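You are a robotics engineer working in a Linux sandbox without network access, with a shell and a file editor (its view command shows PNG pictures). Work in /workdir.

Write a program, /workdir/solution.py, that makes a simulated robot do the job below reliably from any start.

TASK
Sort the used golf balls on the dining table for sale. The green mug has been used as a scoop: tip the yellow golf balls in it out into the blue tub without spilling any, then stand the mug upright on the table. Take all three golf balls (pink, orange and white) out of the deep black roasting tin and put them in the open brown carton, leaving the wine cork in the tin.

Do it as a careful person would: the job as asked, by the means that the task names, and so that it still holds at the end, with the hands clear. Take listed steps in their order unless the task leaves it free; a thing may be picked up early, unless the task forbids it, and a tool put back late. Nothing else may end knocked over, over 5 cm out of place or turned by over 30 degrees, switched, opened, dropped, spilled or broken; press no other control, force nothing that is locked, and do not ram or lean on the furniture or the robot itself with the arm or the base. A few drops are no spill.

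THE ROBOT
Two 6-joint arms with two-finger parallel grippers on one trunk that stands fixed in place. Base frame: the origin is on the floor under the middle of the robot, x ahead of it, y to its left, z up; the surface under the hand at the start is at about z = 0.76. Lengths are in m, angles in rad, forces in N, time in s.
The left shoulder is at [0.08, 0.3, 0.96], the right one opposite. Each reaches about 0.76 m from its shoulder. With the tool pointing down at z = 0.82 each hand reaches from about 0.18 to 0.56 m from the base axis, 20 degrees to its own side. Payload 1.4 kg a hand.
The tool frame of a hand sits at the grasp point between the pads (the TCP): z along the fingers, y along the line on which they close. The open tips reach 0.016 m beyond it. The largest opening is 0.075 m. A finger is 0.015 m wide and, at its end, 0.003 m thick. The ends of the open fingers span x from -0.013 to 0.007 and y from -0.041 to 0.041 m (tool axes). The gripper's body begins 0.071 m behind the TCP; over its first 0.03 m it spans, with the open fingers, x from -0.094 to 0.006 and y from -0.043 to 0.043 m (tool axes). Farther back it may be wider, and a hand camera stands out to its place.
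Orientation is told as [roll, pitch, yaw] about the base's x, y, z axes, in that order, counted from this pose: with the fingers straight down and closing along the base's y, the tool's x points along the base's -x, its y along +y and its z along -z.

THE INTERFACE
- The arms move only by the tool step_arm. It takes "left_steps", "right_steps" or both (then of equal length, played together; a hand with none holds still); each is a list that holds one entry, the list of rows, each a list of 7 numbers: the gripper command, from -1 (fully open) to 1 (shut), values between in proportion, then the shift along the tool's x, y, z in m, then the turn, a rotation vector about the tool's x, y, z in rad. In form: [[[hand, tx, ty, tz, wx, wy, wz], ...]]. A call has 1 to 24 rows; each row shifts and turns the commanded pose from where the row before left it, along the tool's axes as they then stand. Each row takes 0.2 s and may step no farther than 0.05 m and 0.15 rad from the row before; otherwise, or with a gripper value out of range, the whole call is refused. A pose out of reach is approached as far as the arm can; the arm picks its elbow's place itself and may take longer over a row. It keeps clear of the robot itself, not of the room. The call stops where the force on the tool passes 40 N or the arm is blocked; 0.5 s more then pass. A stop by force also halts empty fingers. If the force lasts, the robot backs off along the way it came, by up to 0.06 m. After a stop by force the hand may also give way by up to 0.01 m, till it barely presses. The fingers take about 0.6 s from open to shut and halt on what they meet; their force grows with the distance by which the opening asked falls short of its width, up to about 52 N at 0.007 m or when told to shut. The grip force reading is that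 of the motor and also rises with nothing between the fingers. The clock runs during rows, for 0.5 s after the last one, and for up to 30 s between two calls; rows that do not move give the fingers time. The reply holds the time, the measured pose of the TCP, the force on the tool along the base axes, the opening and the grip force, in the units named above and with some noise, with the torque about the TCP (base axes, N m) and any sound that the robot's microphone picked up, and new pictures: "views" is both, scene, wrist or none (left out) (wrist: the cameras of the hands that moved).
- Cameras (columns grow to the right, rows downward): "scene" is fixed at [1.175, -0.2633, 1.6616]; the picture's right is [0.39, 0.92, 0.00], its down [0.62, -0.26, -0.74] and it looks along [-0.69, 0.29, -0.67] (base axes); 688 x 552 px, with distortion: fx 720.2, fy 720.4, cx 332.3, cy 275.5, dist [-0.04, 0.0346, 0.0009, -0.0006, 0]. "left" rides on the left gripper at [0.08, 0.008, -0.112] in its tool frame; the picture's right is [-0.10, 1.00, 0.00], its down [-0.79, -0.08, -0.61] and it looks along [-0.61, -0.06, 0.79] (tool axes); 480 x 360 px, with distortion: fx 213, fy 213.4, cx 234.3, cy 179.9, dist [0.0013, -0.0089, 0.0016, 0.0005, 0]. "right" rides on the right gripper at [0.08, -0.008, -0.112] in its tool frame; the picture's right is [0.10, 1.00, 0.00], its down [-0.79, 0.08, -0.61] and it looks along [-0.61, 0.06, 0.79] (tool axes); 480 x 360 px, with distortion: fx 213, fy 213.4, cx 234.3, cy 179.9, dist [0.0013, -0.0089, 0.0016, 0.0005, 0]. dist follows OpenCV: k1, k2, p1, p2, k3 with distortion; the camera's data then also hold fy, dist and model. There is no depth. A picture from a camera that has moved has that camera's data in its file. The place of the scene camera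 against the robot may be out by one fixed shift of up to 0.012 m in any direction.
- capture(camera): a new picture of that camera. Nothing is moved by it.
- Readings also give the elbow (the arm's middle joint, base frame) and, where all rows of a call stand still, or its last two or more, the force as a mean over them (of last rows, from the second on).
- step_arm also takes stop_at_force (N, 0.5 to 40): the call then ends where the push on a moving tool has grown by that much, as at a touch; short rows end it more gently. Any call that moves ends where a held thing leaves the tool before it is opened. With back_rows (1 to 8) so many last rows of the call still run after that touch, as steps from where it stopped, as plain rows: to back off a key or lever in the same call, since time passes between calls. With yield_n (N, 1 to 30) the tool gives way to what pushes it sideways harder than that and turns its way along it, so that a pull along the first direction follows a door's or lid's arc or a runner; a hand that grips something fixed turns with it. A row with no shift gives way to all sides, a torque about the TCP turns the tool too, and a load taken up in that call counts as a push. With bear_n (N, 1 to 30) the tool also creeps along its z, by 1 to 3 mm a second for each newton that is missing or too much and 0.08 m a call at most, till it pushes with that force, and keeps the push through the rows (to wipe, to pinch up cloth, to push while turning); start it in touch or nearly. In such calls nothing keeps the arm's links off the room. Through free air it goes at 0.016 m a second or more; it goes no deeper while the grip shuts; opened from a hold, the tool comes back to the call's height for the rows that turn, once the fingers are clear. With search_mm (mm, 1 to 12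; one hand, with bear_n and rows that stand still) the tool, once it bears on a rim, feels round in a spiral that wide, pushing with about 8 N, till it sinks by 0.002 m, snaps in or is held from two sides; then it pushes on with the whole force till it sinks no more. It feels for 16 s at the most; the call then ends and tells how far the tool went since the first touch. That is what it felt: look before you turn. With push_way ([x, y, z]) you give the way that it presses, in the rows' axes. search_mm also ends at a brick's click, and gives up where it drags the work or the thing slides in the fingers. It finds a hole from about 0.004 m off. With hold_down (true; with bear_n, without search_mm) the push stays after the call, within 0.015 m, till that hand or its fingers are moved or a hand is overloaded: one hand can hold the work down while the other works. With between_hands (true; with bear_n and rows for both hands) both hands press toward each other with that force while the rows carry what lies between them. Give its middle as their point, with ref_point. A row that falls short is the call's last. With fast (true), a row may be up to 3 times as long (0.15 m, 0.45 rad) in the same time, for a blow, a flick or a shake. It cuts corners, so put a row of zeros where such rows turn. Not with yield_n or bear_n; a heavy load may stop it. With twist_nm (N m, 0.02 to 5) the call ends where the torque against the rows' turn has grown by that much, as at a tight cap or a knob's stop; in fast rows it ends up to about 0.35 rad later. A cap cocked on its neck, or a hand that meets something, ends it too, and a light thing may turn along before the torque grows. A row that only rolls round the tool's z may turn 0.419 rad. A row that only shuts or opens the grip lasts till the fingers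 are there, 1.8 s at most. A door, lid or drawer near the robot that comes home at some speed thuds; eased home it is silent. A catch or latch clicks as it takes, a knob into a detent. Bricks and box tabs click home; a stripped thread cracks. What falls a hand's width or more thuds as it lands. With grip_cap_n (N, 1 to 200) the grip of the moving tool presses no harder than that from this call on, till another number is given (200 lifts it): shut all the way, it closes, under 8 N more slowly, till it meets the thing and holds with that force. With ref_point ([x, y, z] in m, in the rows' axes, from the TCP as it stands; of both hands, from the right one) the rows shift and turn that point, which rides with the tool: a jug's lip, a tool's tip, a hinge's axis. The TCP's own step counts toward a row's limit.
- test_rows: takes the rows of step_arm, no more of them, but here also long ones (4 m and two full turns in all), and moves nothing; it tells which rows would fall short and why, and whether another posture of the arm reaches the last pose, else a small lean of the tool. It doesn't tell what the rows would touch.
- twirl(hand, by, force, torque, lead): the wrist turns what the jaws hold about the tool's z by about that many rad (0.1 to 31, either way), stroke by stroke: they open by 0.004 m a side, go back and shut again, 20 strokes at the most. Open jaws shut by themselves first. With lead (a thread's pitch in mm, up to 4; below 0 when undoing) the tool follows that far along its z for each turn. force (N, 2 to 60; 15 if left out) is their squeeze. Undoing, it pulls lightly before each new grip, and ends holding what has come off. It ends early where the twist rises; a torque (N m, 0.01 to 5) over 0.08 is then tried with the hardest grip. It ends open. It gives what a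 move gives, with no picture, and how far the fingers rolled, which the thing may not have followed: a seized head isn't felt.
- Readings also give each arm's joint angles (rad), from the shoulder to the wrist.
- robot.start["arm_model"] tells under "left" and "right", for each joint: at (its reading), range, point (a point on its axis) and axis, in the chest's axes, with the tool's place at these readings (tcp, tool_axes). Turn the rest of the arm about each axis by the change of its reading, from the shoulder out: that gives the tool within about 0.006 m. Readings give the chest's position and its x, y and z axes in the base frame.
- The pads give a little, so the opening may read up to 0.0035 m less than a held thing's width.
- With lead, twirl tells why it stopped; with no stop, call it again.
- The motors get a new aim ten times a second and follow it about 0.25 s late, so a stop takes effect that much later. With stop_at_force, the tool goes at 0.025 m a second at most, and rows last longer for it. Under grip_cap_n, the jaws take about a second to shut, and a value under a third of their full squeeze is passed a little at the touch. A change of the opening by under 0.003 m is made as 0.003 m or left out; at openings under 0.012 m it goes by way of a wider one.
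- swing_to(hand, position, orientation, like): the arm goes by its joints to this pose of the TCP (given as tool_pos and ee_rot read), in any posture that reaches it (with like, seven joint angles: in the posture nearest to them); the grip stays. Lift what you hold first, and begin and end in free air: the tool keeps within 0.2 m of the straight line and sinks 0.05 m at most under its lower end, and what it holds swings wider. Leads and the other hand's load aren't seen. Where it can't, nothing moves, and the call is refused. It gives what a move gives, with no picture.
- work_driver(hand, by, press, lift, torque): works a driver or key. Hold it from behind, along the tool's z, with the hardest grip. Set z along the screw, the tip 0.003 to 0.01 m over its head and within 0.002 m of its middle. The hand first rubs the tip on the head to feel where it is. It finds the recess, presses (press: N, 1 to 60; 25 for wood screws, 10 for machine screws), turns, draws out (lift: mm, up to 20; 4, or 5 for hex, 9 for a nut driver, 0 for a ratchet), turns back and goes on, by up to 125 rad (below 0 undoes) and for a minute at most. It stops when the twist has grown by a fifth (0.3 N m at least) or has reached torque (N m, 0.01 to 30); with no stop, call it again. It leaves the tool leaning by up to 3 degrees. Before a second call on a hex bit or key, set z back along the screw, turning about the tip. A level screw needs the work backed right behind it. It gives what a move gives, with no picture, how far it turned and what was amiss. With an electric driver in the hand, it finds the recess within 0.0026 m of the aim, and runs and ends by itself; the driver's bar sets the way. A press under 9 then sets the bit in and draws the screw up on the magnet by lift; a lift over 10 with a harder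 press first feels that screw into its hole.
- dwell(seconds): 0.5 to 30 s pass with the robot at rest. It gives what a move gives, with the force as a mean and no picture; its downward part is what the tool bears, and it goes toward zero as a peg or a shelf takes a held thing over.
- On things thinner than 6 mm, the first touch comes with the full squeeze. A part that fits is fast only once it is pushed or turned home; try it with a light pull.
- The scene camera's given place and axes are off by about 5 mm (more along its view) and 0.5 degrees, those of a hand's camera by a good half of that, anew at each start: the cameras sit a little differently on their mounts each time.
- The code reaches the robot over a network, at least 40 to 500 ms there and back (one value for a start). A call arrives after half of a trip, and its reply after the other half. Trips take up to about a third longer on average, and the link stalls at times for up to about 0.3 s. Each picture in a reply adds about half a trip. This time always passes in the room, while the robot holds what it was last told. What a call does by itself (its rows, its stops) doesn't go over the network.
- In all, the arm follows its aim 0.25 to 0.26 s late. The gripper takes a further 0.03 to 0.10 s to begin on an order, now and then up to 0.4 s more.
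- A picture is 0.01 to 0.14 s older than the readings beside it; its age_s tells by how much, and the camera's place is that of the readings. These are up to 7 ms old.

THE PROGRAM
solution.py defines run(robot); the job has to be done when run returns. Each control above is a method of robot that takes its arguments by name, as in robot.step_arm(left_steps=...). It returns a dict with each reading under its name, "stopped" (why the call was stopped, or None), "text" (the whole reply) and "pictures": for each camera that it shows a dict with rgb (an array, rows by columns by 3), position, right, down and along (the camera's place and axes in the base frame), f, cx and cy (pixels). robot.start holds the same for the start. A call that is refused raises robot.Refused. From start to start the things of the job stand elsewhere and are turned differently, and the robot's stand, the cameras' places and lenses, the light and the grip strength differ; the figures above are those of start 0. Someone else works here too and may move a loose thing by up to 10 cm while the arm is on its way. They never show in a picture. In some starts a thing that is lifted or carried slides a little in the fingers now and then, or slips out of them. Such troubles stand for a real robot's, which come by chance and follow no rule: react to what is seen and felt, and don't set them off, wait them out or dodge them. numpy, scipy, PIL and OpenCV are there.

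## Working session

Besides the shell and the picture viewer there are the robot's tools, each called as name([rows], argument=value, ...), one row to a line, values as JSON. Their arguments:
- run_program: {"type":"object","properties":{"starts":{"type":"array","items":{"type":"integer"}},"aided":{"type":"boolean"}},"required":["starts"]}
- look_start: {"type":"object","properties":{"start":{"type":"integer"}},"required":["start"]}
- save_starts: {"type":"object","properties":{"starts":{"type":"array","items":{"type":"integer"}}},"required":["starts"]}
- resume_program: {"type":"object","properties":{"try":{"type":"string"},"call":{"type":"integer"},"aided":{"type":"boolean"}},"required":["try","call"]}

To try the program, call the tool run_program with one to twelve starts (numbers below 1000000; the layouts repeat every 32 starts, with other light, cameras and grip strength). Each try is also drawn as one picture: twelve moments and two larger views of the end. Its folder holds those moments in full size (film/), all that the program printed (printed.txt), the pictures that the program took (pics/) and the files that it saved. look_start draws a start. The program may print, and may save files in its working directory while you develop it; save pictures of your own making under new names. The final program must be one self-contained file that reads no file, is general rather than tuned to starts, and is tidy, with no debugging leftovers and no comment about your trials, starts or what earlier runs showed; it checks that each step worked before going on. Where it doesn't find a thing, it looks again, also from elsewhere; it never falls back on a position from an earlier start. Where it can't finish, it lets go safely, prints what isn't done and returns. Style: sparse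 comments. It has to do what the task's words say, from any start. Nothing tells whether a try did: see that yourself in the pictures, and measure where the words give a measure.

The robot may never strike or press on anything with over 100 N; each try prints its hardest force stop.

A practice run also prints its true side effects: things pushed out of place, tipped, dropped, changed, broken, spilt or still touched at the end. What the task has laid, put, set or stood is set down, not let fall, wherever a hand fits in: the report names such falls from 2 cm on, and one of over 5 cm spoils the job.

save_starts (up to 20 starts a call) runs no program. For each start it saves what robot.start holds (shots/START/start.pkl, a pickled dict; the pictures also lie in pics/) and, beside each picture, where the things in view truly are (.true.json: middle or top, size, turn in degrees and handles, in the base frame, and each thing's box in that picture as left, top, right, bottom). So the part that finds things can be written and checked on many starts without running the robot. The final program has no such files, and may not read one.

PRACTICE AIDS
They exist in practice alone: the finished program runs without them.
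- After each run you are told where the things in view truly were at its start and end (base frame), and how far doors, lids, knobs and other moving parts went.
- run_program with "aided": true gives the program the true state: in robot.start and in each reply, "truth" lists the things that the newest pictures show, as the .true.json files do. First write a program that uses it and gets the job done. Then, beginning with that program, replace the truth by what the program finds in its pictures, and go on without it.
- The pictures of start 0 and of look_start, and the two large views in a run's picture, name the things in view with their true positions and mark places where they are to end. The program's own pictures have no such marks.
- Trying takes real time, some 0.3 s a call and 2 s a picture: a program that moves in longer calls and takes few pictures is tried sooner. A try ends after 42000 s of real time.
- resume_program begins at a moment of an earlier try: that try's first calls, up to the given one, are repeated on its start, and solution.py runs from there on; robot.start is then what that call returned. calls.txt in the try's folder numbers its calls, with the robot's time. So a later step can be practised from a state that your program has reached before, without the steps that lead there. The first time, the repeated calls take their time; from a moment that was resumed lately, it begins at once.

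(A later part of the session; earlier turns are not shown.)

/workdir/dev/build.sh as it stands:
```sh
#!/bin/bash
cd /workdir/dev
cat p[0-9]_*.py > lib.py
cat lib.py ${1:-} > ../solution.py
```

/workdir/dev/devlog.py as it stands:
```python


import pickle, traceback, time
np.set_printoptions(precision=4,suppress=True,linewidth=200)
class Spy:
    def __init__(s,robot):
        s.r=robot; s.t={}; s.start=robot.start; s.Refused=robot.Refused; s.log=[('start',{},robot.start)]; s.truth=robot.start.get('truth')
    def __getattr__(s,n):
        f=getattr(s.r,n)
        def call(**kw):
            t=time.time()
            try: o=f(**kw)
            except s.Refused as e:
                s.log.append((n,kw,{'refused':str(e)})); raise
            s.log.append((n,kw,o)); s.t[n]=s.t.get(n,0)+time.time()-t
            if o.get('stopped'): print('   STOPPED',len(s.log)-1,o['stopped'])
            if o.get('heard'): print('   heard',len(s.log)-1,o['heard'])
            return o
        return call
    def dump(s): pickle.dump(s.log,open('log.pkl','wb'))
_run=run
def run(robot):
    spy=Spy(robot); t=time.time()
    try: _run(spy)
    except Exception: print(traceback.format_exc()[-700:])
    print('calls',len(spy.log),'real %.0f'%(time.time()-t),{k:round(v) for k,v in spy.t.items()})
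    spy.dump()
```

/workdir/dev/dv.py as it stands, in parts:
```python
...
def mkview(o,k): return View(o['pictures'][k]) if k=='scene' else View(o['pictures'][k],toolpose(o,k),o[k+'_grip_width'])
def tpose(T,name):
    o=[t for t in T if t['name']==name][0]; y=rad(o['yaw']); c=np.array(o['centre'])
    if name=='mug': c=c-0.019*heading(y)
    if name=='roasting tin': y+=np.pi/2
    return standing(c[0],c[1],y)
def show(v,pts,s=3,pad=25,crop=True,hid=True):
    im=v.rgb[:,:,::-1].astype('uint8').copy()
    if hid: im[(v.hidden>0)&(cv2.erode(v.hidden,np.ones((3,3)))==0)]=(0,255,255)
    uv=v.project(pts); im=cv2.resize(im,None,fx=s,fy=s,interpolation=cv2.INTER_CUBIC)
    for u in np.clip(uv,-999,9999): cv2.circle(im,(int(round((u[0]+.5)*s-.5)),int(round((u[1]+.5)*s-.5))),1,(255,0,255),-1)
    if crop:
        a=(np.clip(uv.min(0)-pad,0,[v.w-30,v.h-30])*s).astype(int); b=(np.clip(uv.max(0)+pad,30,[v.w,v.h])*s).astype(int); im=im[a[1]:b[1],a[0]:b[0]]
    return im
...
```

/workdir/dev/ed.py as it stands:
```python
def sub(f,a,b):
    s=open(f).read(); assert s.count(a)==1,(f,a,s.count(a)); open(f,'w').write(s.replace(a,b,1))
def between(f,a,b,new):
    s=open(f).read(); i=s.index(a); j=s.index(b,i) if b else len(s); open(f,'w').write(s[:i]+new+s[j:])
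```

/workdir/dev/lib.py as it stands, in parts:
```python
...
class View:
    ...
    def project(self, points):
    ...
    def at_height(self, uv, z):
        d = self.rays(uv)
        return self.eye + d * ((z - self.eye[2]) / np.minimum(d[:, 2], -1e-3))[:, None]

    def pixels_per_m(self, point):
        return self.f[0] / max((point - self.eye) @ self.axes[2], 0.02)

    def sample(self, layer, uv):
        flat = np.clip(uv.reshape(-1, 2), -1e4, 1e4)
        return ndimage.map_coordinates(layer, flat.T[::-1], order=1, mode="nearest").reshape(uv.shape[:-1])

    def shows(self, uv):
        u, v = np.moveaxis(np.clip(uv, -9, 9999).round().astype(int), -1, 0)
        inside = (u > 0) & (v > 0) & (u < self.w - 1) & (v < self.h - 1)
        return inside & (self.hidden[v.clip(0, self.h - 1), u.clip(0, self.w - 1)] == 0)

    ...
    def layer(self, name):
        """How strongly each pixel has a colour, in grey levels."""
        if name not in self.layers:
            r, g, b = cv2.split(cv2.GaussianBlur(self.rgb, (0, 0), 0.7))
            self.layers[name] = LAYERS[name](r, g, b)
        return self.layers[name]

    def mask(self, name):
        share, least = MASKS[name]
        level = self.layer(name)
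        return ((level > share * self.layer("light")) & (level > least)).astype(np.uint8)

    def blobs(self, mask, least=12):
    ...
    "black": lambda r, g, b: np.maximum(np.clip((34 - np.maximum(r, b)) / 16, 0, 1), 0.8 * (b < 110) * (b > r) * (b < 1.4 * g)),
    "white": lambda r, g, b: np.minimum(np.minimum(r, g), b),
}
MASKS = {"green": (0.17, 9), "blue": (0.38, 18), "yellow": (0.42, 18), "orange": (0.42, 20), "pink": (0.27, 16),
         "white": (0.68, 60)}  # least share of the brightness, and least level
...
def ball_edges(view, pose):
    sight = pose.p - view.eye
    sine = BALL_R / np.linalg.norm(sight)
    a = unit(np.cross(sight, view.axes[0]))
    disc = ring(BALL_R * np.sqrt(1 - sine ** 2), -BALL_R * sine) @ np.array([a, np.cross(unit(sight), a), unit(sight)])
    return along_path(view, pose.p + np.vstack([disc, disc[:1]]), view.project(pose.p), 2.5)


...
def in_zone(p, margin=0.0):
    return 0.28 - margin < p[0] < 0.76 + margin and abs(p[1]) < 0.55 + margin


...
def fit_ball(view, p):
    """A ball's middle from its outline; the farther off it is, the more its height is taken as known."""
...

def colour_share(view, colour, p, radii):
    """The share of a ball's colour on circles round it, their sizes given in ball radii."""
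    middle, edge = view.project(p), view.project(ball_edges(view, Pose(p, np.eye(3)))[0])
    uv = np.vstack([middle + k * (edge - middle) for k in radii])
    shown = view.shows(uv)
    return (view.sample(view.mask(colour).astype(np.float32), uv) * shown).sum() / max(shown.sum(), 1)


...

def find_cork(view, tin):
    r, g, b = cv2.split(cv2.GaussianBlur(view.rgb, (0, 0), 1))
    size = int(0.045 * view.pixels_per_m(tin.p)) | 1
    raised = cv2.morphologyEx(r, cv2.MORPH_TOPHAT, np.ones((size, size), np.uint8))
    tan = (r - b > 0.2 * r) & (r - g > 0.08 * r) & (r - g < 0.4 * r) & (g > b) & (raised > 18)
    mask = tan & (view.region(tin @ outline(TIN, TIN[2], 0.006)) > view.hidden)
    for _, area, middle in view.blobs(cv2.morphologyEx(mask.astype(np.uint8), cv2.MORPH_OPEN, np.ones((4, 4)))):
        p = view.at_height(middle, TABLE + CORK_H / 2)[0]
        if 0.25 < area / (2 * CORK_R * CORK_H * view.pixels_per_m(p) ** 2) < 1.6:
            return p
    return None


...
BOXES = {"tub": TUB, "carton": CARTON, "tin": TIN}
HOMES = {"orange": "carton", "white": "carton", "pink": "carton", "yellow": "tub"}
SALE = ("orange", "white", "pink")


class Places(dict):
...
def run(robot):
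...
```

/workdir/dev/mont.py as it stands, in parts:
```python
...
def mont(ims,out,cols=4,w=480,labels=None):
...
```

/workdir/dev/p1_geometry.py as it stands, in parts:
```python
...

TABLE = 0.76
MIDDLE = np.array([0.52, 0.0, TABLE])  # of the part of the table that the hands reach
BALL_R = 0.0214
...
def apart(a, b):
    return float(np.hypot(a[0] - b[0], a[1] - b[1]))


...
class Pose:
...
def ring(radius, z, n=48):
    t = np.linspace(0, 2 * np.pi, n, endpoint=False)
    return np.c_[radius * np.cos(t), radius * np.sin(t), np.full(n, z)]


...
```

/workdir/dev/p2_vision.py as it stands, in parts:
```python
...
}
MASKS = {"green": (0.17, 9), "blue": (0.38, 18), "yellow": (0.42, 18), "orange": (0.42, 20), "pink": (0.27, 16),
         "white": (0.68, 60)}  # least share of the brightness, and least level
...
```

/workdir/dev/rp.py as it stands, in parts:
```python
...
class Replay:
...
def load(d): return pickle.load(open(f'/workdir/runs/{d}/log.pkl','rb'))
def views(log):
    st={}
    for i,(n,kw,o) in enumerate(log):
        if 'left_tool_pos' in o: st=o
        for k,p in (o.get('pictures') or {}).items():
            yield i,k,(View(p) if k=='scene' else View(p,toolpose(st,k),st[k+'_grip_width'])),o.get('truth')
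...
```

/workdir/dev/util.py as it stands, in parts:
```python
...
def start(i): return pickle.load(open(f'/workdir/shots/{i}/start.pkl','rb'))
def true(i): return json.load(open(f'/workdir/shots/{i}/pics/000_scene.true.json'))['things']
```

View /workdir/dev/m.png

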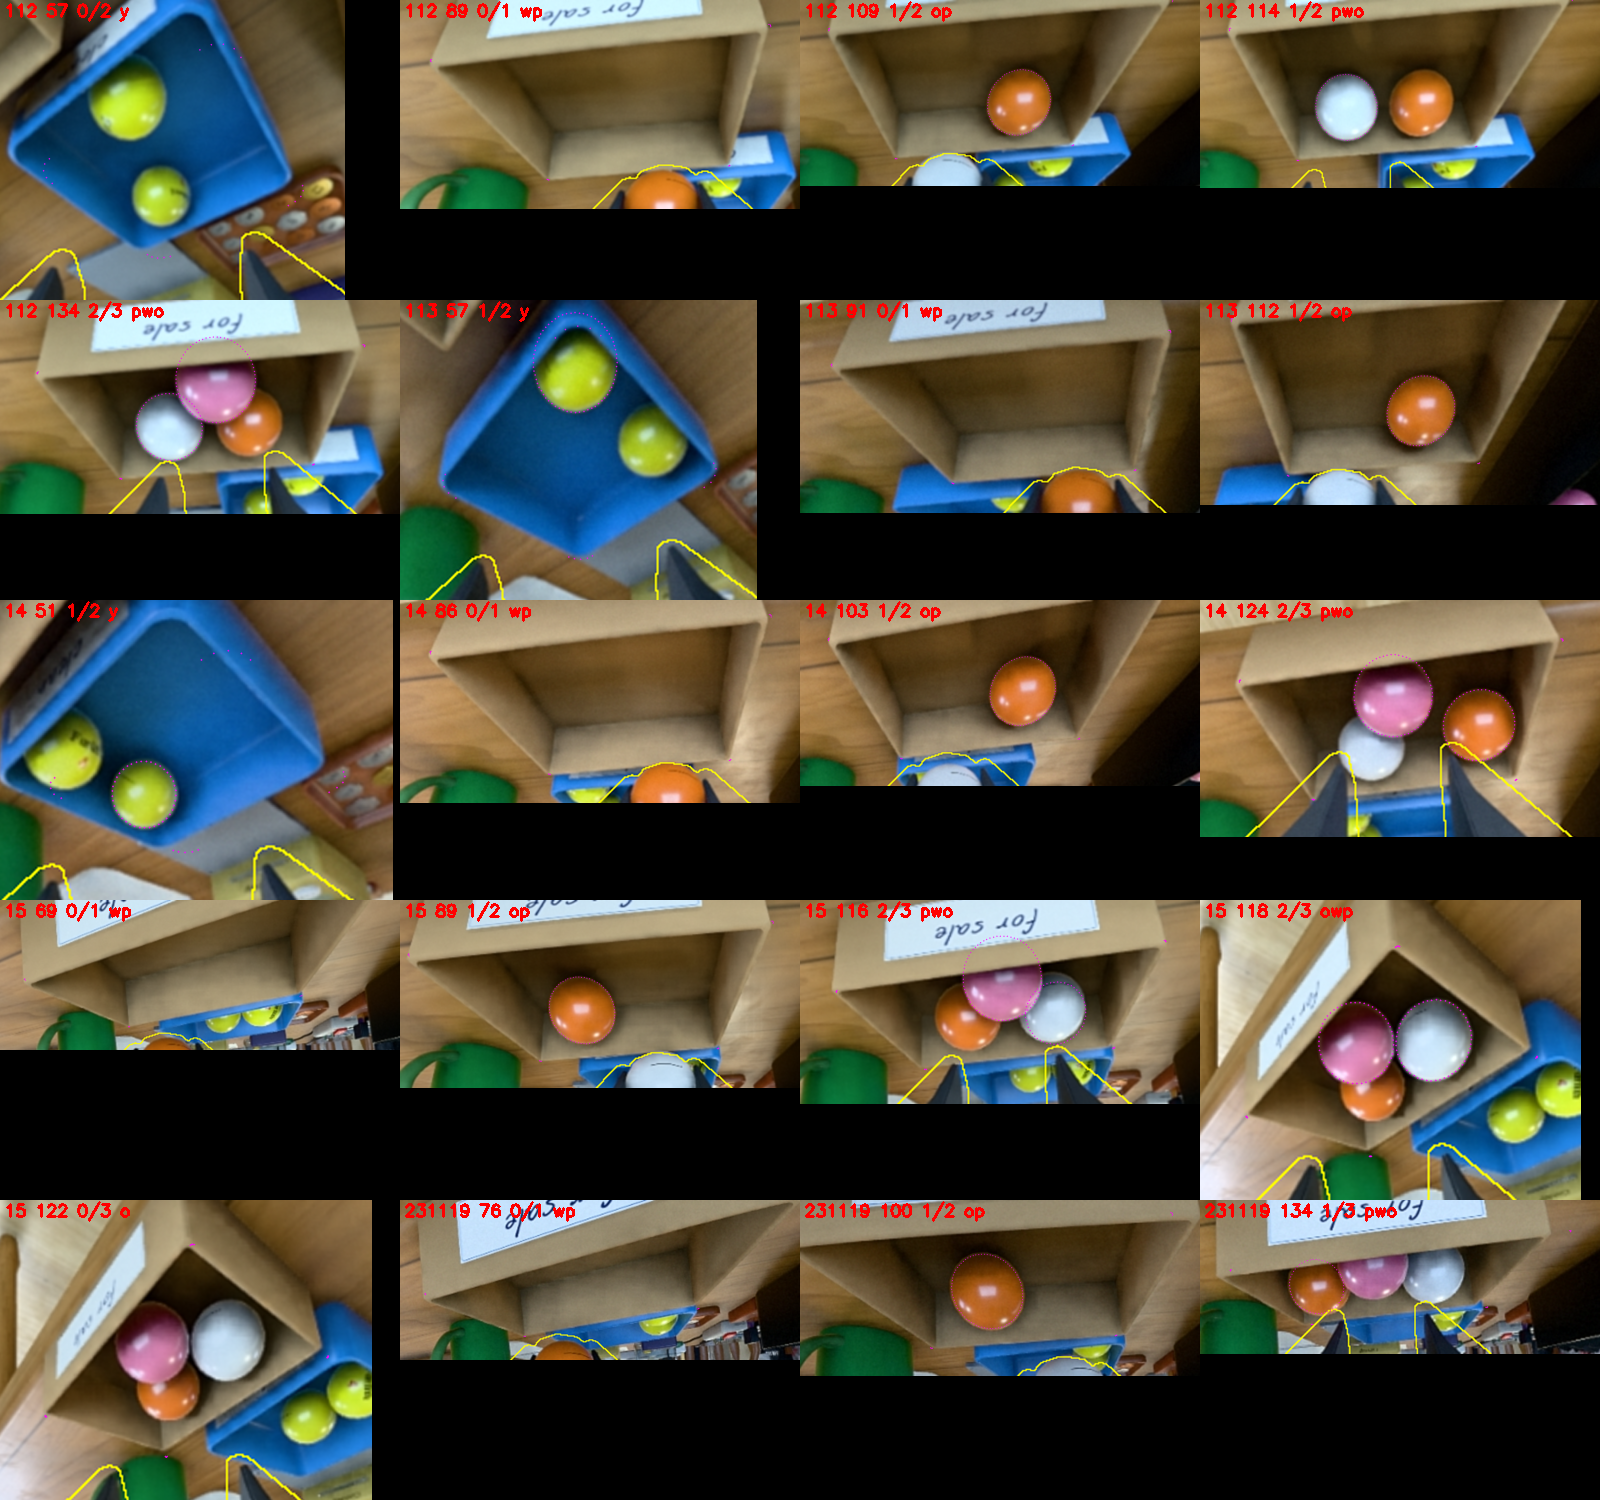

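```bash
cd /workdir/dev; cat > t44.py <<'E'
from rp import *
ims=[];labs=[]
for d,i0,c in (('112',57,'yellow'),('113',57,'yellow'),('14',51,'yellow'),('112',114,'orange'),('15',118,'orange'),('112',134,'orange')):
    for i,k,v,T in views(load('021_start'+d)):
        if i==i0:
            im=v.rgb[:,:,::-1].astype('uint8').copy(); m=v.mask(c); im[(m>0)&(cv2.erode(m,np.ones((3,3)))==0)]=(255,0,255); ims.append(im[:200,100:370]); labs.append(d)
            ims.append(cv2.applyColorMap(np.clip(v.layer(c)/(v.layer('light')+1)*255,0,255).astype('uint8'),cv2.COLORMAP_JET)[:200,100:370]); labs.append('')
mont(ims,'m.png',4,400,labs)
E
python t44.py; python t38.py $(cd ../runs; ls -d 021*) | awk '{k=$1; if ($4!=w || k!=lk) print; w=$4; lk=k}' | cut -c1-100
```

```text
102 13 w 21.9 side 149 z 79.7 lean 45 roll -0.8 ball -0.4 back -0.6 front 1.3  t 0.3 r 37.1
102 18 w 8.5 side 150 z 79.5 lean 44 roll 1.1 ball 3.3 back -3.2 front -4.3  t 2.5 r 35.2
102 21 w 8.3 side 150 z 80.0 lean 44 roll 1.0 ball 3.6 back -2.8 front -4.4  t 2.7 r 35.2
102 23 w 7.4 side 147 z 81.8 lean 38 roll 1.1 ball 5.3 back -2.4 front -5.0  t 0.5 r 35.9
109 13 w 22.4 side 151 z 81.7 lean 44 roll -0.7 ball 0.8 back 2.2 front 1.3  t 1.4 r 36.4
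109 18 w 7.6 side 152 z 82.2 lean 44 roll 0.4 ball 2.8 back 1.8 front -1.7  t 3.1 r 31.2
109 23 w 7.2 side 147 z 82.8 lean 42 roll 0.6 ball 2.9 back 0.7 front -1.3  t 0.9 r 32.0
112 17 w 22.1 side 152 z 83.7 lean 45 roll -0.3 ball 3.2 back 3.1 front -0.3  t 2.4 r 37.5
112 22 w 6.9 side 152 z 86.3 lean 44 roll -1.5 ball 9.0 back -0.0 front -6.6  t 5.0 r 36.1
112 41 w 6.7 side 151 z 86.0 lean 44 roll -1.6 ball 8.4 back 0.2 front -6.0  t 4.5 r 35.6
113 17 w 21.7 side 154 z 84.2 lean 44 roll -0.9 ball 4.3 back 4.2 front -1.7  t 4.5 r 37.4
113 22 w 6.8 side 159 z 89.4 lean 45 roll 0.6 ball 12.3 back 1.8 front -6.8  t 6.1 r 35.4
113 37 w 5.7 side 153 z 94.0 lean 32 roll 1.1 ball 14.0 back 0.3 front -5.7  t 1.2 r 36.7
113 41 w 5.3 side 156 z 95.5 lean 30 roll 0.6 ball 15.6 back 1.0 front -6.4  t 3.1 r 36.4
14 13 w 21.9 side 151 z 82.4 lean 46 roll -1.2 ball 0.9 back 2.3 front 1.7  t 1.4 r 36.0
14 18 w 7.4 side 153 z 82.0 lean 45 roll -1.7 ball 4.9 back 0.2 front -5.1  t 5.4 r 34.3
15 16 w 21.6 side 152 z 84.4 lean 45 roll -0.5 ball 2.9 back 3.6 front 1.0  t 1.8 r 36.2
15 21 w 7.2 side 152 z 84.3 lean 45 roll -0.5 ball 5.0 back 1.8 front -2.8  t 3.7 r 32.3
15 27 w 6.8 side 150 z 85.6 lean 42 roll 0.8 ball 6.2 back 1.7 front -3.3  t 2.5 r 33.1
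194816 17 w 22.0 side 151 z 80.2 lean 44 roll -1.6 ball 0.1 back 0.7 front 0.4  t 1.8 r 37.1
194816 22 w 7.4 side 153 z 80.1 lean 44 roll 0.2 ball 2.4 back 0.5 front -3.2  t 4.3 r 32.1
194816 27 w 7.2 side 150 z 81.3 lean 43 roll 0.1 ball 2.5 back 0.7 front -2.5  t 2.9 r 31.9
231119 18 w 22.1 side 150 z 88.8 lean 46 roll -0.8 ball 5.6 back 5.3 front 1.5  t 1.0 r 36.6
231119 23 w 6.3 side 150 z 89.5 lean 46 roll -1.1 ball 11.3 back 1.4 front -8.1  t 7.4 r 35.9
29 14 w 22.1 side 150 z 80.8 lean 45 roll -1.3 ball -0.3 back 1.2 front 1.7  t 1.0 r 36.2
29 19 w 7.9 side 151 z 83.2 lean 43 roll 0.6 ball 7.5 back -3.9 front -5.0  t 0.6 r 37.4
29 22 w 7.7 side 151 z 83.5 lean 44 roll 0.7 ball 7.9 back -3.9 front -5.2  t 0.8 r 37.4
29 34 w 7.4 side 150 z 83.9 lean 42 roll 0.7 ball 8.4 back -4.6 front -5.3  t -0.4 r 37.9
30006 16 w 21.7 side 152 z 87.1 lean 44 roll -1.0 ball 6.0 back 3.7 front -1.0  t 2.4 r 38.4
30006 21 w 6.5 side 153 z 91.6 lean 44 roll 1.1 ball 11.8 back 2.5 front -4.7  t 3.8 r 34.4
the mug has slid too far down
30006 26 w 6.5 side 152 z 92.2 lean 44 roll 1.3 ball 12.0 back 2.5 front -4.3  t 3.2 r 34.4
30006 49 w 22.3 side 152 z 86.0 lean 45 roll -0.7 ball 4.9 back 4.6 front -0.6  t 3.1 r 37.5
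30006 54 w 7.0 side 154 z 88.9 lean 45 roll 0.8 ball 10.0 back 2.5 front -4.9  t 4.8 r 34.1
30006 57 w 6.6 side 151 z 90.0 lean 43 roll 1.1 ball 10.5 back 2.1 front -4.8  t 3.7 r 34.5
the tub is not where it was
30006 64 w 5.8 side 149 z 91.9 lean 36 roll 1.2 ball 11.4 back 2.0 front -5.0  t 2.6 r 35.0
30006 87 w 22.5 side 149 z 88.1 lean 45 roll -1.4 ball 6.4 back 3.3 front -0.6  t 1.6 r 39.2Traceback (most recent call last):
  File "/workdir/dev/t38.py", line 19, in <module>
    try: lib.run(r)
         ~~~~~~~^^^
  File "/workdir/dev/lib.py", line 1557, in run
    step()
    ~~~~^^
  File "/workdir/dev/lib.py", line 1381, in empty_mug
    self.pour()
    ~~~~~~~~~^^
  File "/workdir/dev/lib.py", line 1315, in pour
    self.check_mug()
    ~~~~~~~~~~~~~~^^
  File "/workdir/dev/lib.py", line 1288, in check_mug
    held, met = mug_in_hand(arm.look(), self.held)
                ~~~~~~~~~~~^^^^^^^^^^^^^^^^^^^^^^^
  File "/workdir/dev/t38.py", line 14, in h
    print(d[9:],r.i,'w %.1f side %.0f z %.1f lean %.0f roll %.1f'%(w*1e3,np.degrees(bearing(g.p))%360,g.p[2]*1e3,np.degrees(np.arccos(-g.R[2,2])),np.degrees(np.arcsin(g.R[2,1]))),'ball %.1f back %.1f front %.1f  t %.1f r %.1f'%clear(g,w))
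                                                                                                                                                                                                                                   ~~~~~^^^^^
  File "/workdir/dev/t38.py", line 8, in clear
    return b*1e3,(.035-r[t<0].max())*1e3,(.035-r[t>0].max())*1e3,g.p@fw*1e3,-g.p@unit(g.R[:,1]*[1,1,0])*1e3
                       ~~~~~~~~~~^^
    return umr_maximum(a, axis, None, out, keepdims, initial, where)
ValueError: zero-size array to reduction operation maximum which has no identity
```

View /workdir/dev/m.png

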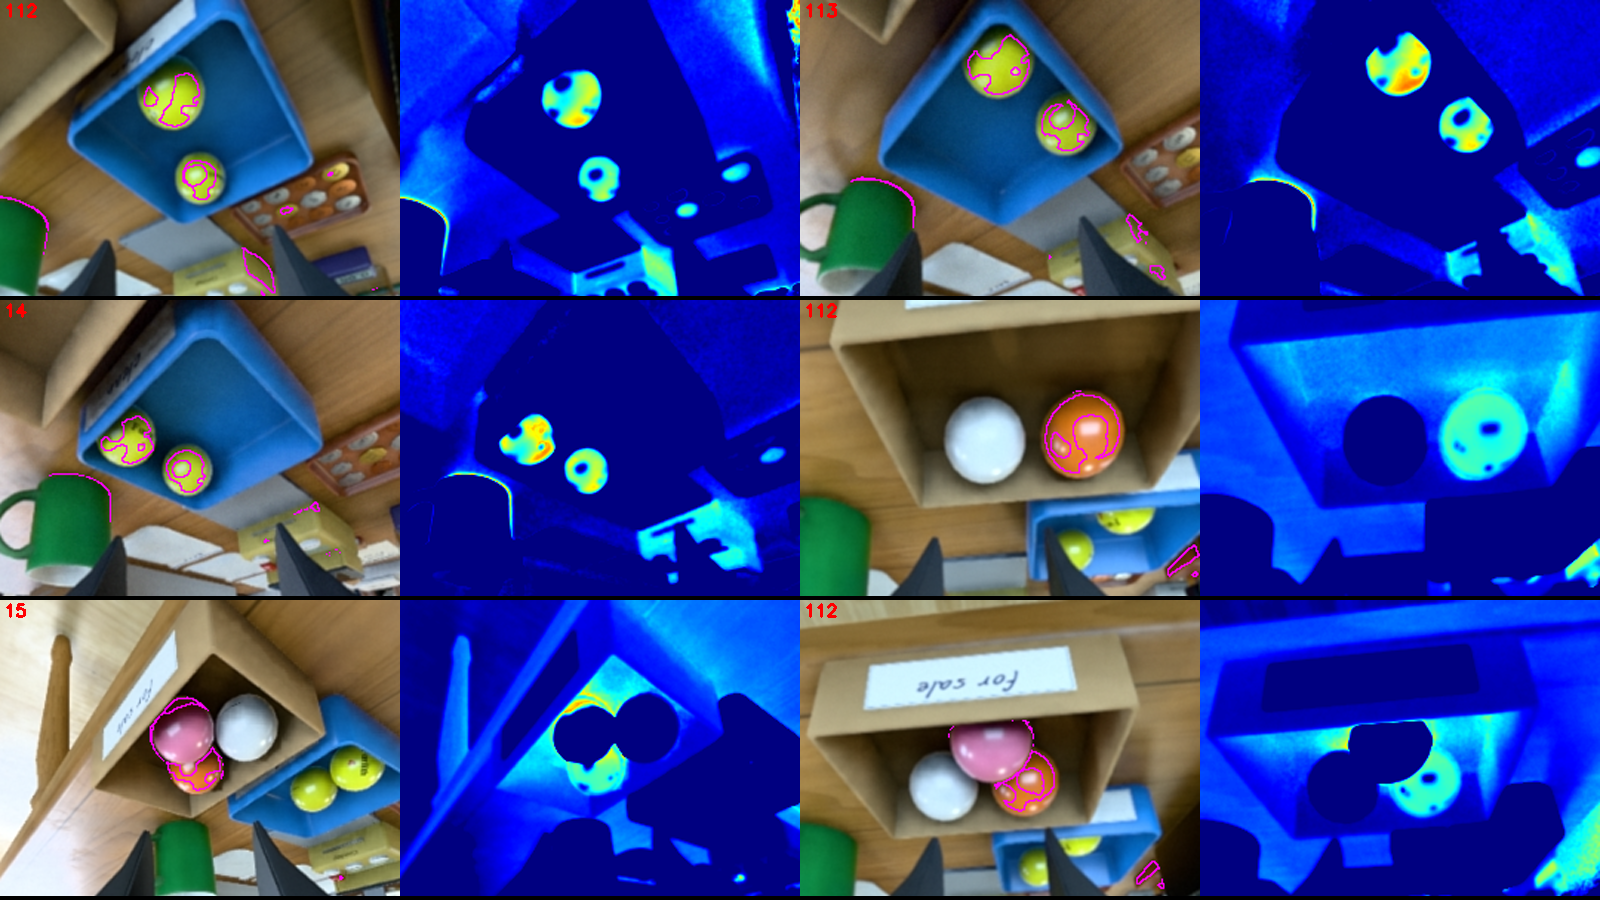

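```bash
cd /workdir/dev; python - <<'E'
import json
T=json.load(open('../shots/0/pics/000_left.true.json'))['things']; print([t for t in T if 'golf' in t['name']][0])
E
cat > t45.py <<'E'
from rp import *
import collections
S=collections.defaultdict(list)
for s in sorted(map(int,os.listdir('../shots'))):
    st=start(s); tin=tpose(true(s),'roasting tin')
    for k in ('scene','left'):
        v=mkview(st,k)
        for t in json.load(open(f'../shots/{s}/pics/000_{k}.true.json'))['things']:
            if 'golf' in t['name'] and apart(t['centre'],tin.p)<.12 or 'cork' in t['name']:
                c='cork' if 'cork' in t['name'] else SALE[int(round((t['centre'][0]-tin.p[0])/.07))+1]
                l,u,r,b=t['box'] if 'box' in t else t['box_px']; uv=np.array([(l+r)/2,(u+b)/2])+np.vstack([ring(q*min(r-l,b-u)/2,0,16) for q in (.2,.4,.6,.75)])[:,:2]
                if v.shows(uv).mean()<.9: continue
                L=v.sample(v.layer('light'),uv)
                if np.percentile(L,20)<40: continue
                S[k,c].append([np.median(L)/100]+[np.median(v.sample(v.layer(n),uv)/L) for n in HOMES])
np.set_printoptions(precision=2)
print(list(HOMES))
for k in sorted(S): print(k,len(S[k]),*np.percentile(S[k],[0,5,50,100],axis=0).T)
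E
python t45.py
```

```text
{'name': 'muddy golf ball', 'centre': [0.543, -0.222, 0.788], 'size': [0.043, 0.043, 0.043], 'yaw': -77.0, 'tilt': 36, 'foot_top_z': [0.756, 0.821]}Traceback (most recent call last):
  File "/workdir/dev/t45.py", line 11, in <module>
    l,u,r,b=t['box'] if 'box' in t else t['box_px']; uv=np.array([(l+r)/2,(u+b)/2])+np.vstack([ring(q*min(r-l,b-u)/2,0,16) for q in (.2,.4,.6,.75)])[:,:2]
                                        ~^^^^^^^^^^
KeyError: 'box_px'
```

```bash
cd /workdir/dev; python - <<'E'
import json
J=json.load(open('../shots/0/pics/000_left.true.json')); print({k:(v if k!='things' else len(v)) for k,v in J.items()})
E
```

```text
{'time_s': 0.0, 'things': 16}
```

```bash
cd /workdir/dev; python - <<'E'
import json
for k in ('left','scene'):
    J=json.load(open(f'../shots/0/pics/000_{k}.true.json')); print({a for t in J['things'] for a in t})
E
```

```text
{'axis', 'top_z', 'top', 'size', 'handles', 'moves', 'corners', 'shut_open', 'box', 'centre', 'now', 'pivot', 'foot_top_z', 'name', 'yaw', 'tilt'}
{'axis', 'top_z', 'top', 'size', 'handles', 'moves', 'corners', 'shut_open', 'box', 'centre', 'now', 'pivot', 'foot_top_z', 'name', 'yaw', 'tilt'}
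```

```bash
cd /workdir/dev; sed -i "s/l,u,r,b=t\['box'\] if 'box' in t else t\['box_px'\];/l,u,r,b=t.get('box',[-9]*4);/" t45.py; python t45.py
```

```text
['orange', 'white', 'pink', 'yellow']
('left', 'cork') 3 [1.43 1.44 1.45 1.46] [0.08 0.09 0.1  0.1 ] [0.72 0.73 0.75 0.75] [-0.09 -0.08 -0.05  0.  ] [0.05 0.05 0.08 0.08]
('left', 'orange') 43 [1.08 1.12 1.46 1.83] [0.46 0.47 0.49 0.53] [0.1  0.12 0.16 0.2 ] [-0.69 -0.67 -0.6  -0.47] [-0.19 -0.18 -0.14 -0.08]
('left', 'pink') 38 [1.47 1.55 1.9  2.19] [-0.82 -0.76 -0.64 -0.48] [0.56 0.58 0.62 0.65] [0.35 0.36 0.38 0.44] [-0.69 -0.66 -0.62 -0.59]
('left', 'white') 34 [1.72 1.89 2.22 2.43] [-0.35 -0.34 -0.22 -0.13] [0.71 0.72 0.79 0.9 ] [-0.15 -0.14 -0.11 -0.03] [-0.44 -0.42 -0.32 -0.13]
('scene', 'cork') 102 [0.89 0.99 1.19 1.69] [0.04 0.07 0.13 0.18] [0.55 0.59 0.65 0.8 ] [-0.42 -0.3  -0.2   0.04] [0.02 0.03 0.08 0.16]
('scene', 'orange') 112 [1.09 1.31 1.51 2.  ] [0.46 0.47 0.5  0.54] [0.11 0.13 0.17 0.23] [-0.68 -0.64 -0.55 -0.4 ] [-0.22 -0.2  -0.17 -0.09]
('scene', 'pink') 112 [1.36 1.43 1.66 2.07] [-0.65 -0.59 -0.44 -0.17] [0.5  0.52 0.56 0.62] [0.38 0.4  0.44 0.5 ] [-0.67 -0.66 -0.62 -0.55]
('scene', 'white') 112 [1.42 1.48 1.69 2.09] [-0.23 -0.16 -0.04  0.06] [0.8  0.84 0.92 0.97] [-0.11 -0.09 -0.04  0.06] [-0.31 -0.26 -0.09  0.02]
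```

```bash
cd /workdir/dev; cp lib.py lib_old.py; cat > t46.py <<'E'
# collect find_balls calls (with the code that made the runs)
from rp import *
C=[]
for d in sys.argv[1:]:
    r=Replay(load(d)); f=lib.find_balls
    def h(v,*a,**k):
        o=f(v,*a,**k); w=copy.copy(v); w.layers={}; w.rgb=r.log[r.i][2]['pictures'][list(r.log[r.i][2]['pictures'])[0]]['rgb'] if 0 else None
        key=id(v.rgb); keep.setdefault(key,(v.rgb,v.rgb.astype('uint8'))); w.rgb=keep[key][1]; w.hidden=np.packbits(v.hidden)
        C.append((d,r.i,w,a,k,o,[t['centre'] for t in r.truth if 'golf' in t['name']])); return o
    keep={}; lib.find_balls=h
    try: lib.run(r)
    except Done: pass
    lib.find_balls=f
pickle.dump(C,open('cases/balls.pkl','wb')); print(len(C))
E
python t46.py $(cd ../runs; ls -d 021*) | tail -1; python - <<'E'
from ed import *
sub('p2_vision.py','''    def mask(self, name):
        share, least = MASKS[name]
        level = self.layer(name)
        return ((level > share * self.layer("light")) & (level > least)).astype(np.uint8)
''','''    def mask(self, name, slack=0.0):
        share, least = MASKS[name]
        level = self.layer(name)
        return ((level > (share - slack) * self.layer("light")) & (level > least)).astype(np.uint8)
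''')
sub('p2_vision.py','''np.minimum(np.minimum(r, g), b),''','''np.minimum(np.minimum(r, g), b) - 0.4 * np.maximum(r - b, 0),''')
between('p3_find.py','def colour_share(','def find_cork(','''def ball_flaws(view, colour, mask, p):
    """How badly a mask's blob matches a ball's disc, from 0 to 1; more if the disc is of another colour."""
    middle, edge = view.project(p), view.project(ball_edges(view, Pose(p, np.eye(3)))[0])
    disc, rim = (np.vstack([middle + k * (edge - middle) for k in radii]) for radii in ((0.2, 0.4, 0.6, 0.8), (1.3,)))
    disc, rim = disc[view.shows(disc)], rim[view.shows(rim)]
    inside, around = view.sample(mask, disc) > 0, view.sample(mask, rim) > 0
    if inside.sum() <= 0.45 * len(disc):
        return 9.0
    light = view.sample(view.layer("light"), disc[inside])
    likest = max(HOMES, key=lambda c: np.median(view.sample(view.layer(c), disc[inside]) / light) - MASKS[c][0])
    return 0.5 * (1 - inside.mean() + around.sum() / max(len(rim), 1)) if likest == colour else 9.0


def find_balls(view, colour, near=None, within=0.2, doubt=0.6):
    """The middles of the balls of a colour that lie at about the table's height, best first."""
    found = []
    for slack in (0.0, 0.07, 0.14):
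        mask = cv2.morphologyEx(view.mask(colour, slack), cv2.MORPH_CLOSE, np.ones((3, 3), np.uint8)) & (1 - view.hidden)
        depth = cv2.distanceTransform(ndimage.binary_fill_holes(mask).astype(np.uint8), cv2.DIST_L2, 5)
        depth = cv2.GaussianBlur(depth, (0, 0), 1)
        v, u = np.nonzero((depth == ndimage.maximum_filter(depth, 7)) & (depth > 1.5))
        for i in np.argsort(-depth[v, u])[:200]:
            p = view.at_height([u[i], v[i]], TABLE + BALL_R + 0.003)[0]
            if not in_zone(p) or (near is not None and apart(p, near) > within):
                continue
            if not 0.35 < depth[v[i], u[i]] / (BALL_R * view.pixels_per_m(p)) < 1.45:
                continue
            if any(apart(p, q) < 0.02 and flaws < 0.3 for flaws, q in found):
                continue
            p, met, seen = fit_ball(view, p)
            flaws = (1 - met) + ball_flaws(view, colour, mask, p) + 0.2 * (1 - seen) + 0.5 * slack
            if flaws < doubt * (0.75 if colour == "white" else 1.0) and seen > 0.3:
                found.append((flaws, p))
    found = [p for _, p in sorted(found, key=lambda f: f[0])]
    return [p for i, p in enumerate(found) if all(apart(p, q) > 0.03 for q in found[:i])]


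''')
sub('p6_task.py','''HOMES = {"orange": "carton", "white": "carton", "pink": "carton", "yellow": "tub"}
SALE = ("orange", "white", "pink")
''','')
sub('p1_geometry.py','''TABLE = 0.76
''','''HOMES = {"orange": "carton", "white": "carton", "pink": "carton", "yellow": "tub"}
SALE = ("orange", "white", "pink")
TABLE = 0.76
''')
E
./build.sh devlog.py; cat > t47.py <<'E'
from rp import *
import time,collections
from multiprocessing import Pool
C=pickle.load(open('cases/balls.pkl','rb'))
def mk(c):
    v=copy.copy(c[2]); v.rgb=v.rgb.astype('float32'); v.layers={}; v.hidden=np.unpackbits(v.hidden).reshape(v.h,v.w); return v
def one(n):
    c=C[n]; t=time.process_time(); return find_balls(mk(c),*c[3],**c[4]),time.process_time()-t
cv2.setNumThreads(1)
with Pool(2) as p: R=p.map(one,range(len(C)))
print('time',np.percentile([r[1] for r in R],[50,90,100]),sum(r[1] for r in R)/12)
ims=[];labs=[]; n=collections.Counter()
for c,(o,t) in zip(C,R):
    new=[p for p in o if all(np.linalg.norm(p-q)>.004 for q in c[5])]; lost=[p for p in c[5] if all(apart(p,q)>.02 for q in o)]
    n['same']+=len(o)-len(new)
    for tag,L in (('new',new),('LOST',lost)):
        for p in L:
            v=mk(c); n[tag]+=1; ims.append(show(v,ball_edges(v,Pose(p,np.eye(3)))[0],pad=14)); labs.append(f'{tag} {c[3][0][0]} {"S" if c[4] else ""} {min([apart(p,b) for b in c[6]]+[.999])*1e3:.0f}')
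print(n); mont(ims[:100],'m.png',10,170,labs)
E
python t47.py
```

```text
937
time [0.0702 0.1762 0.855 ] 6.925304598499996
Counter({'same': 784, 'new': 73, 'LOST': 10})
```

View /workdir/dev/m.png

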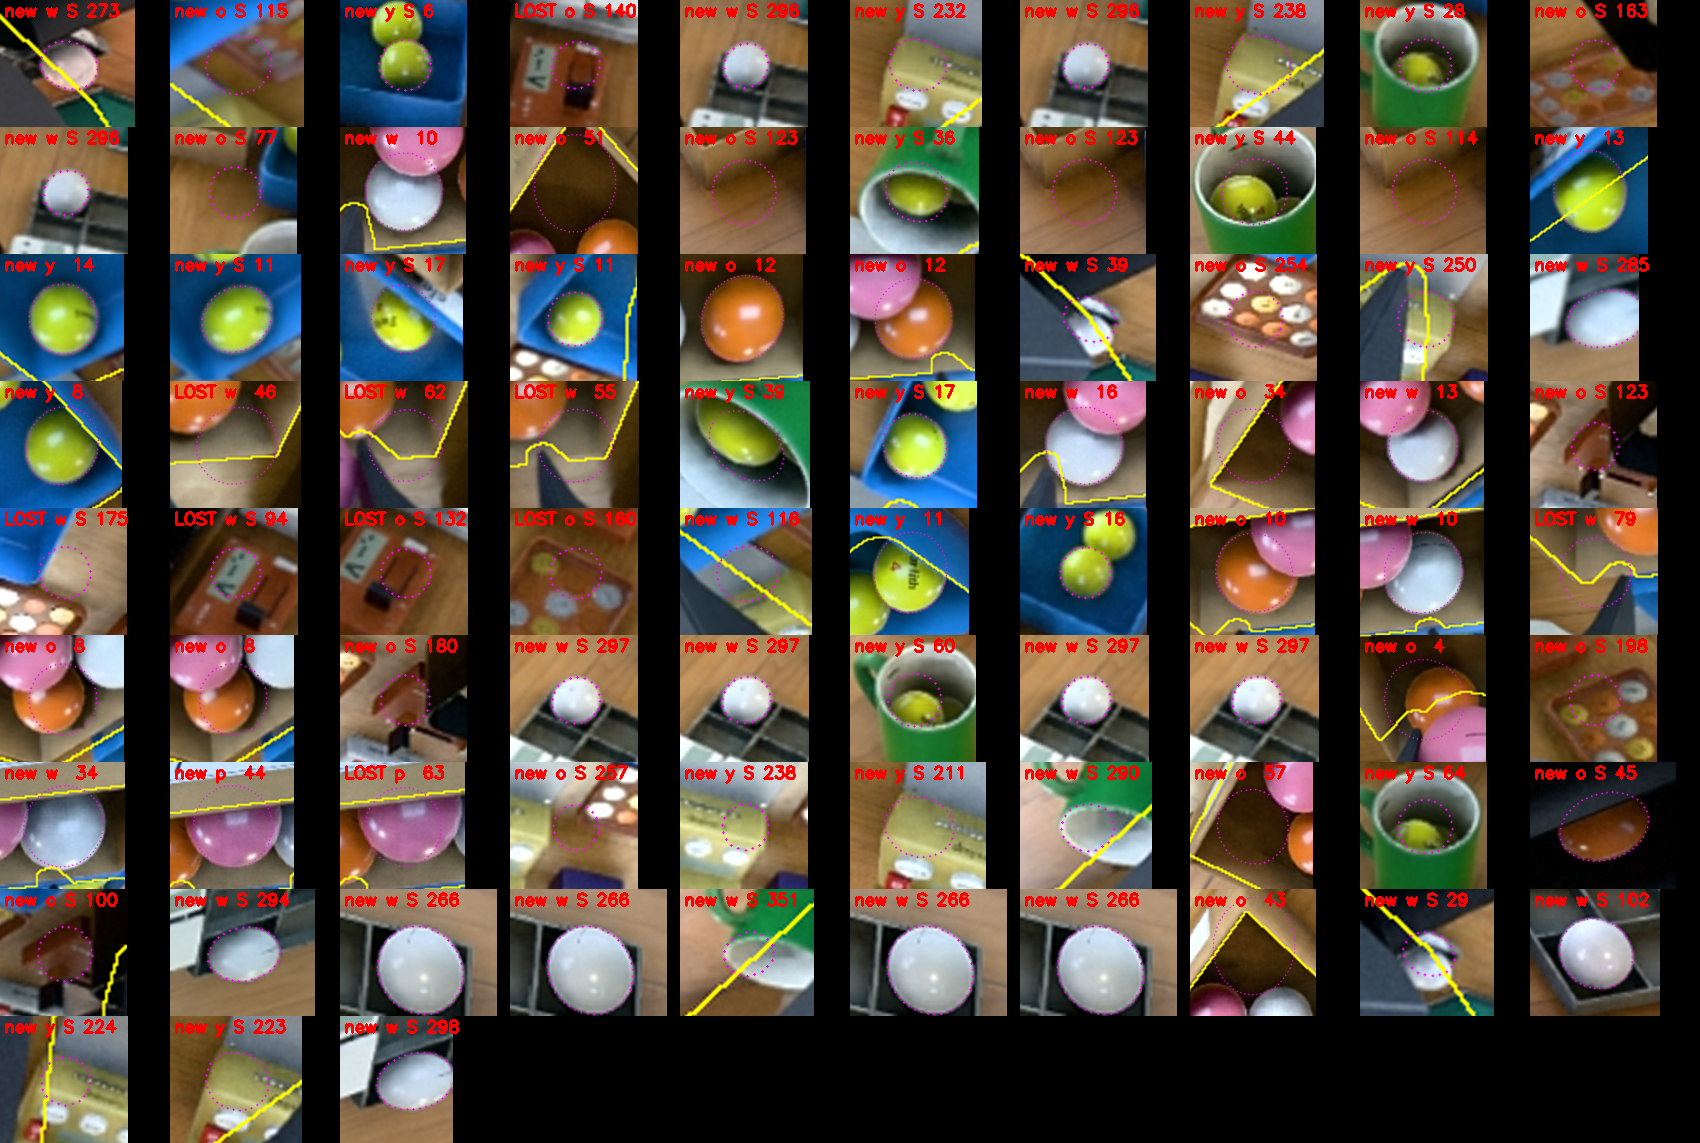

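```bash
cd /workdir/dev; python - <<'E'
from ed import *
sub('p2_vision.py','''"orange": (0.42, 20)''','''"orange": (0.42, 30)''')
between('p3_find.py','def ball_flaws(','def find_balls(','''def ball_flaws(view, colour, mask, p):
    """How far a ball's disc falls short of having this colour and of standing out from what is round it."""
    middle, edge = view.project(p), view.project(ball_edges(view, Pose(p, np.eye(3)))[0])
    *discs, around = (middle + k * (edge - middle) for k in (0.2, 0.4, 0.6, 0.8, 1.22))
    disc = np.vstack(discs)[view.shows(np.vstack(discs))]
    inside, shown = view.sample(mask, disc) > 0, view.shows(discs[-1]) & view.shows(around)
    if inside.sum() <= 0.45 * len(disc) or shown.mean() < 0.25:
        return 9.0
    light = view.sample(view.layer("light"), disc[inside])
    if colour != max(HOMES, key=lambda c: np.median(view.sample(view.layer(c), disc[inside]) / light) - MASKS[c][0]):
        return 9.0
    inner, outer = (view.sample(view.layer(colour), uv[shown]) for uv in (discs[-1], around))
    return 0.5 * (1 - inside.mean()) + 0.8 * np.mean(inner < 1.1 * outer + 12)


''')
E
./build.sh devlog.py; cat >> t47.py <<'E'
ims=[];labs=[]
for c,(o,t) in zip(C,R):
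    for tag,L in (('',o),('LOST',[p for p in c[5] if all(apart(p,q)>.02 for q in o)])):
      for p in L:
        e=min([apart(p,b) for b in c[6]]+[.999])
        if (e>.05 and p[0]<.7)==(tag==''):
            v=mk(c); ims.append(show(v,ball_edges(v,Pose(p,np.eye(3)))[0],pad=14)); labs.append(f'{tag} {c[3][0][0]} {"S" if c[4] else ""} {e*1e3:.0f}')
print(len(ims)); mont(ims[:100],'m.png',10,170,labs)
E
python t47.py
```

```text
time [0.0643 0.1782 0.8443] 6.886069471500001
Counter({'same': 726, 'LOST': 69, 'new': 51})
66
```

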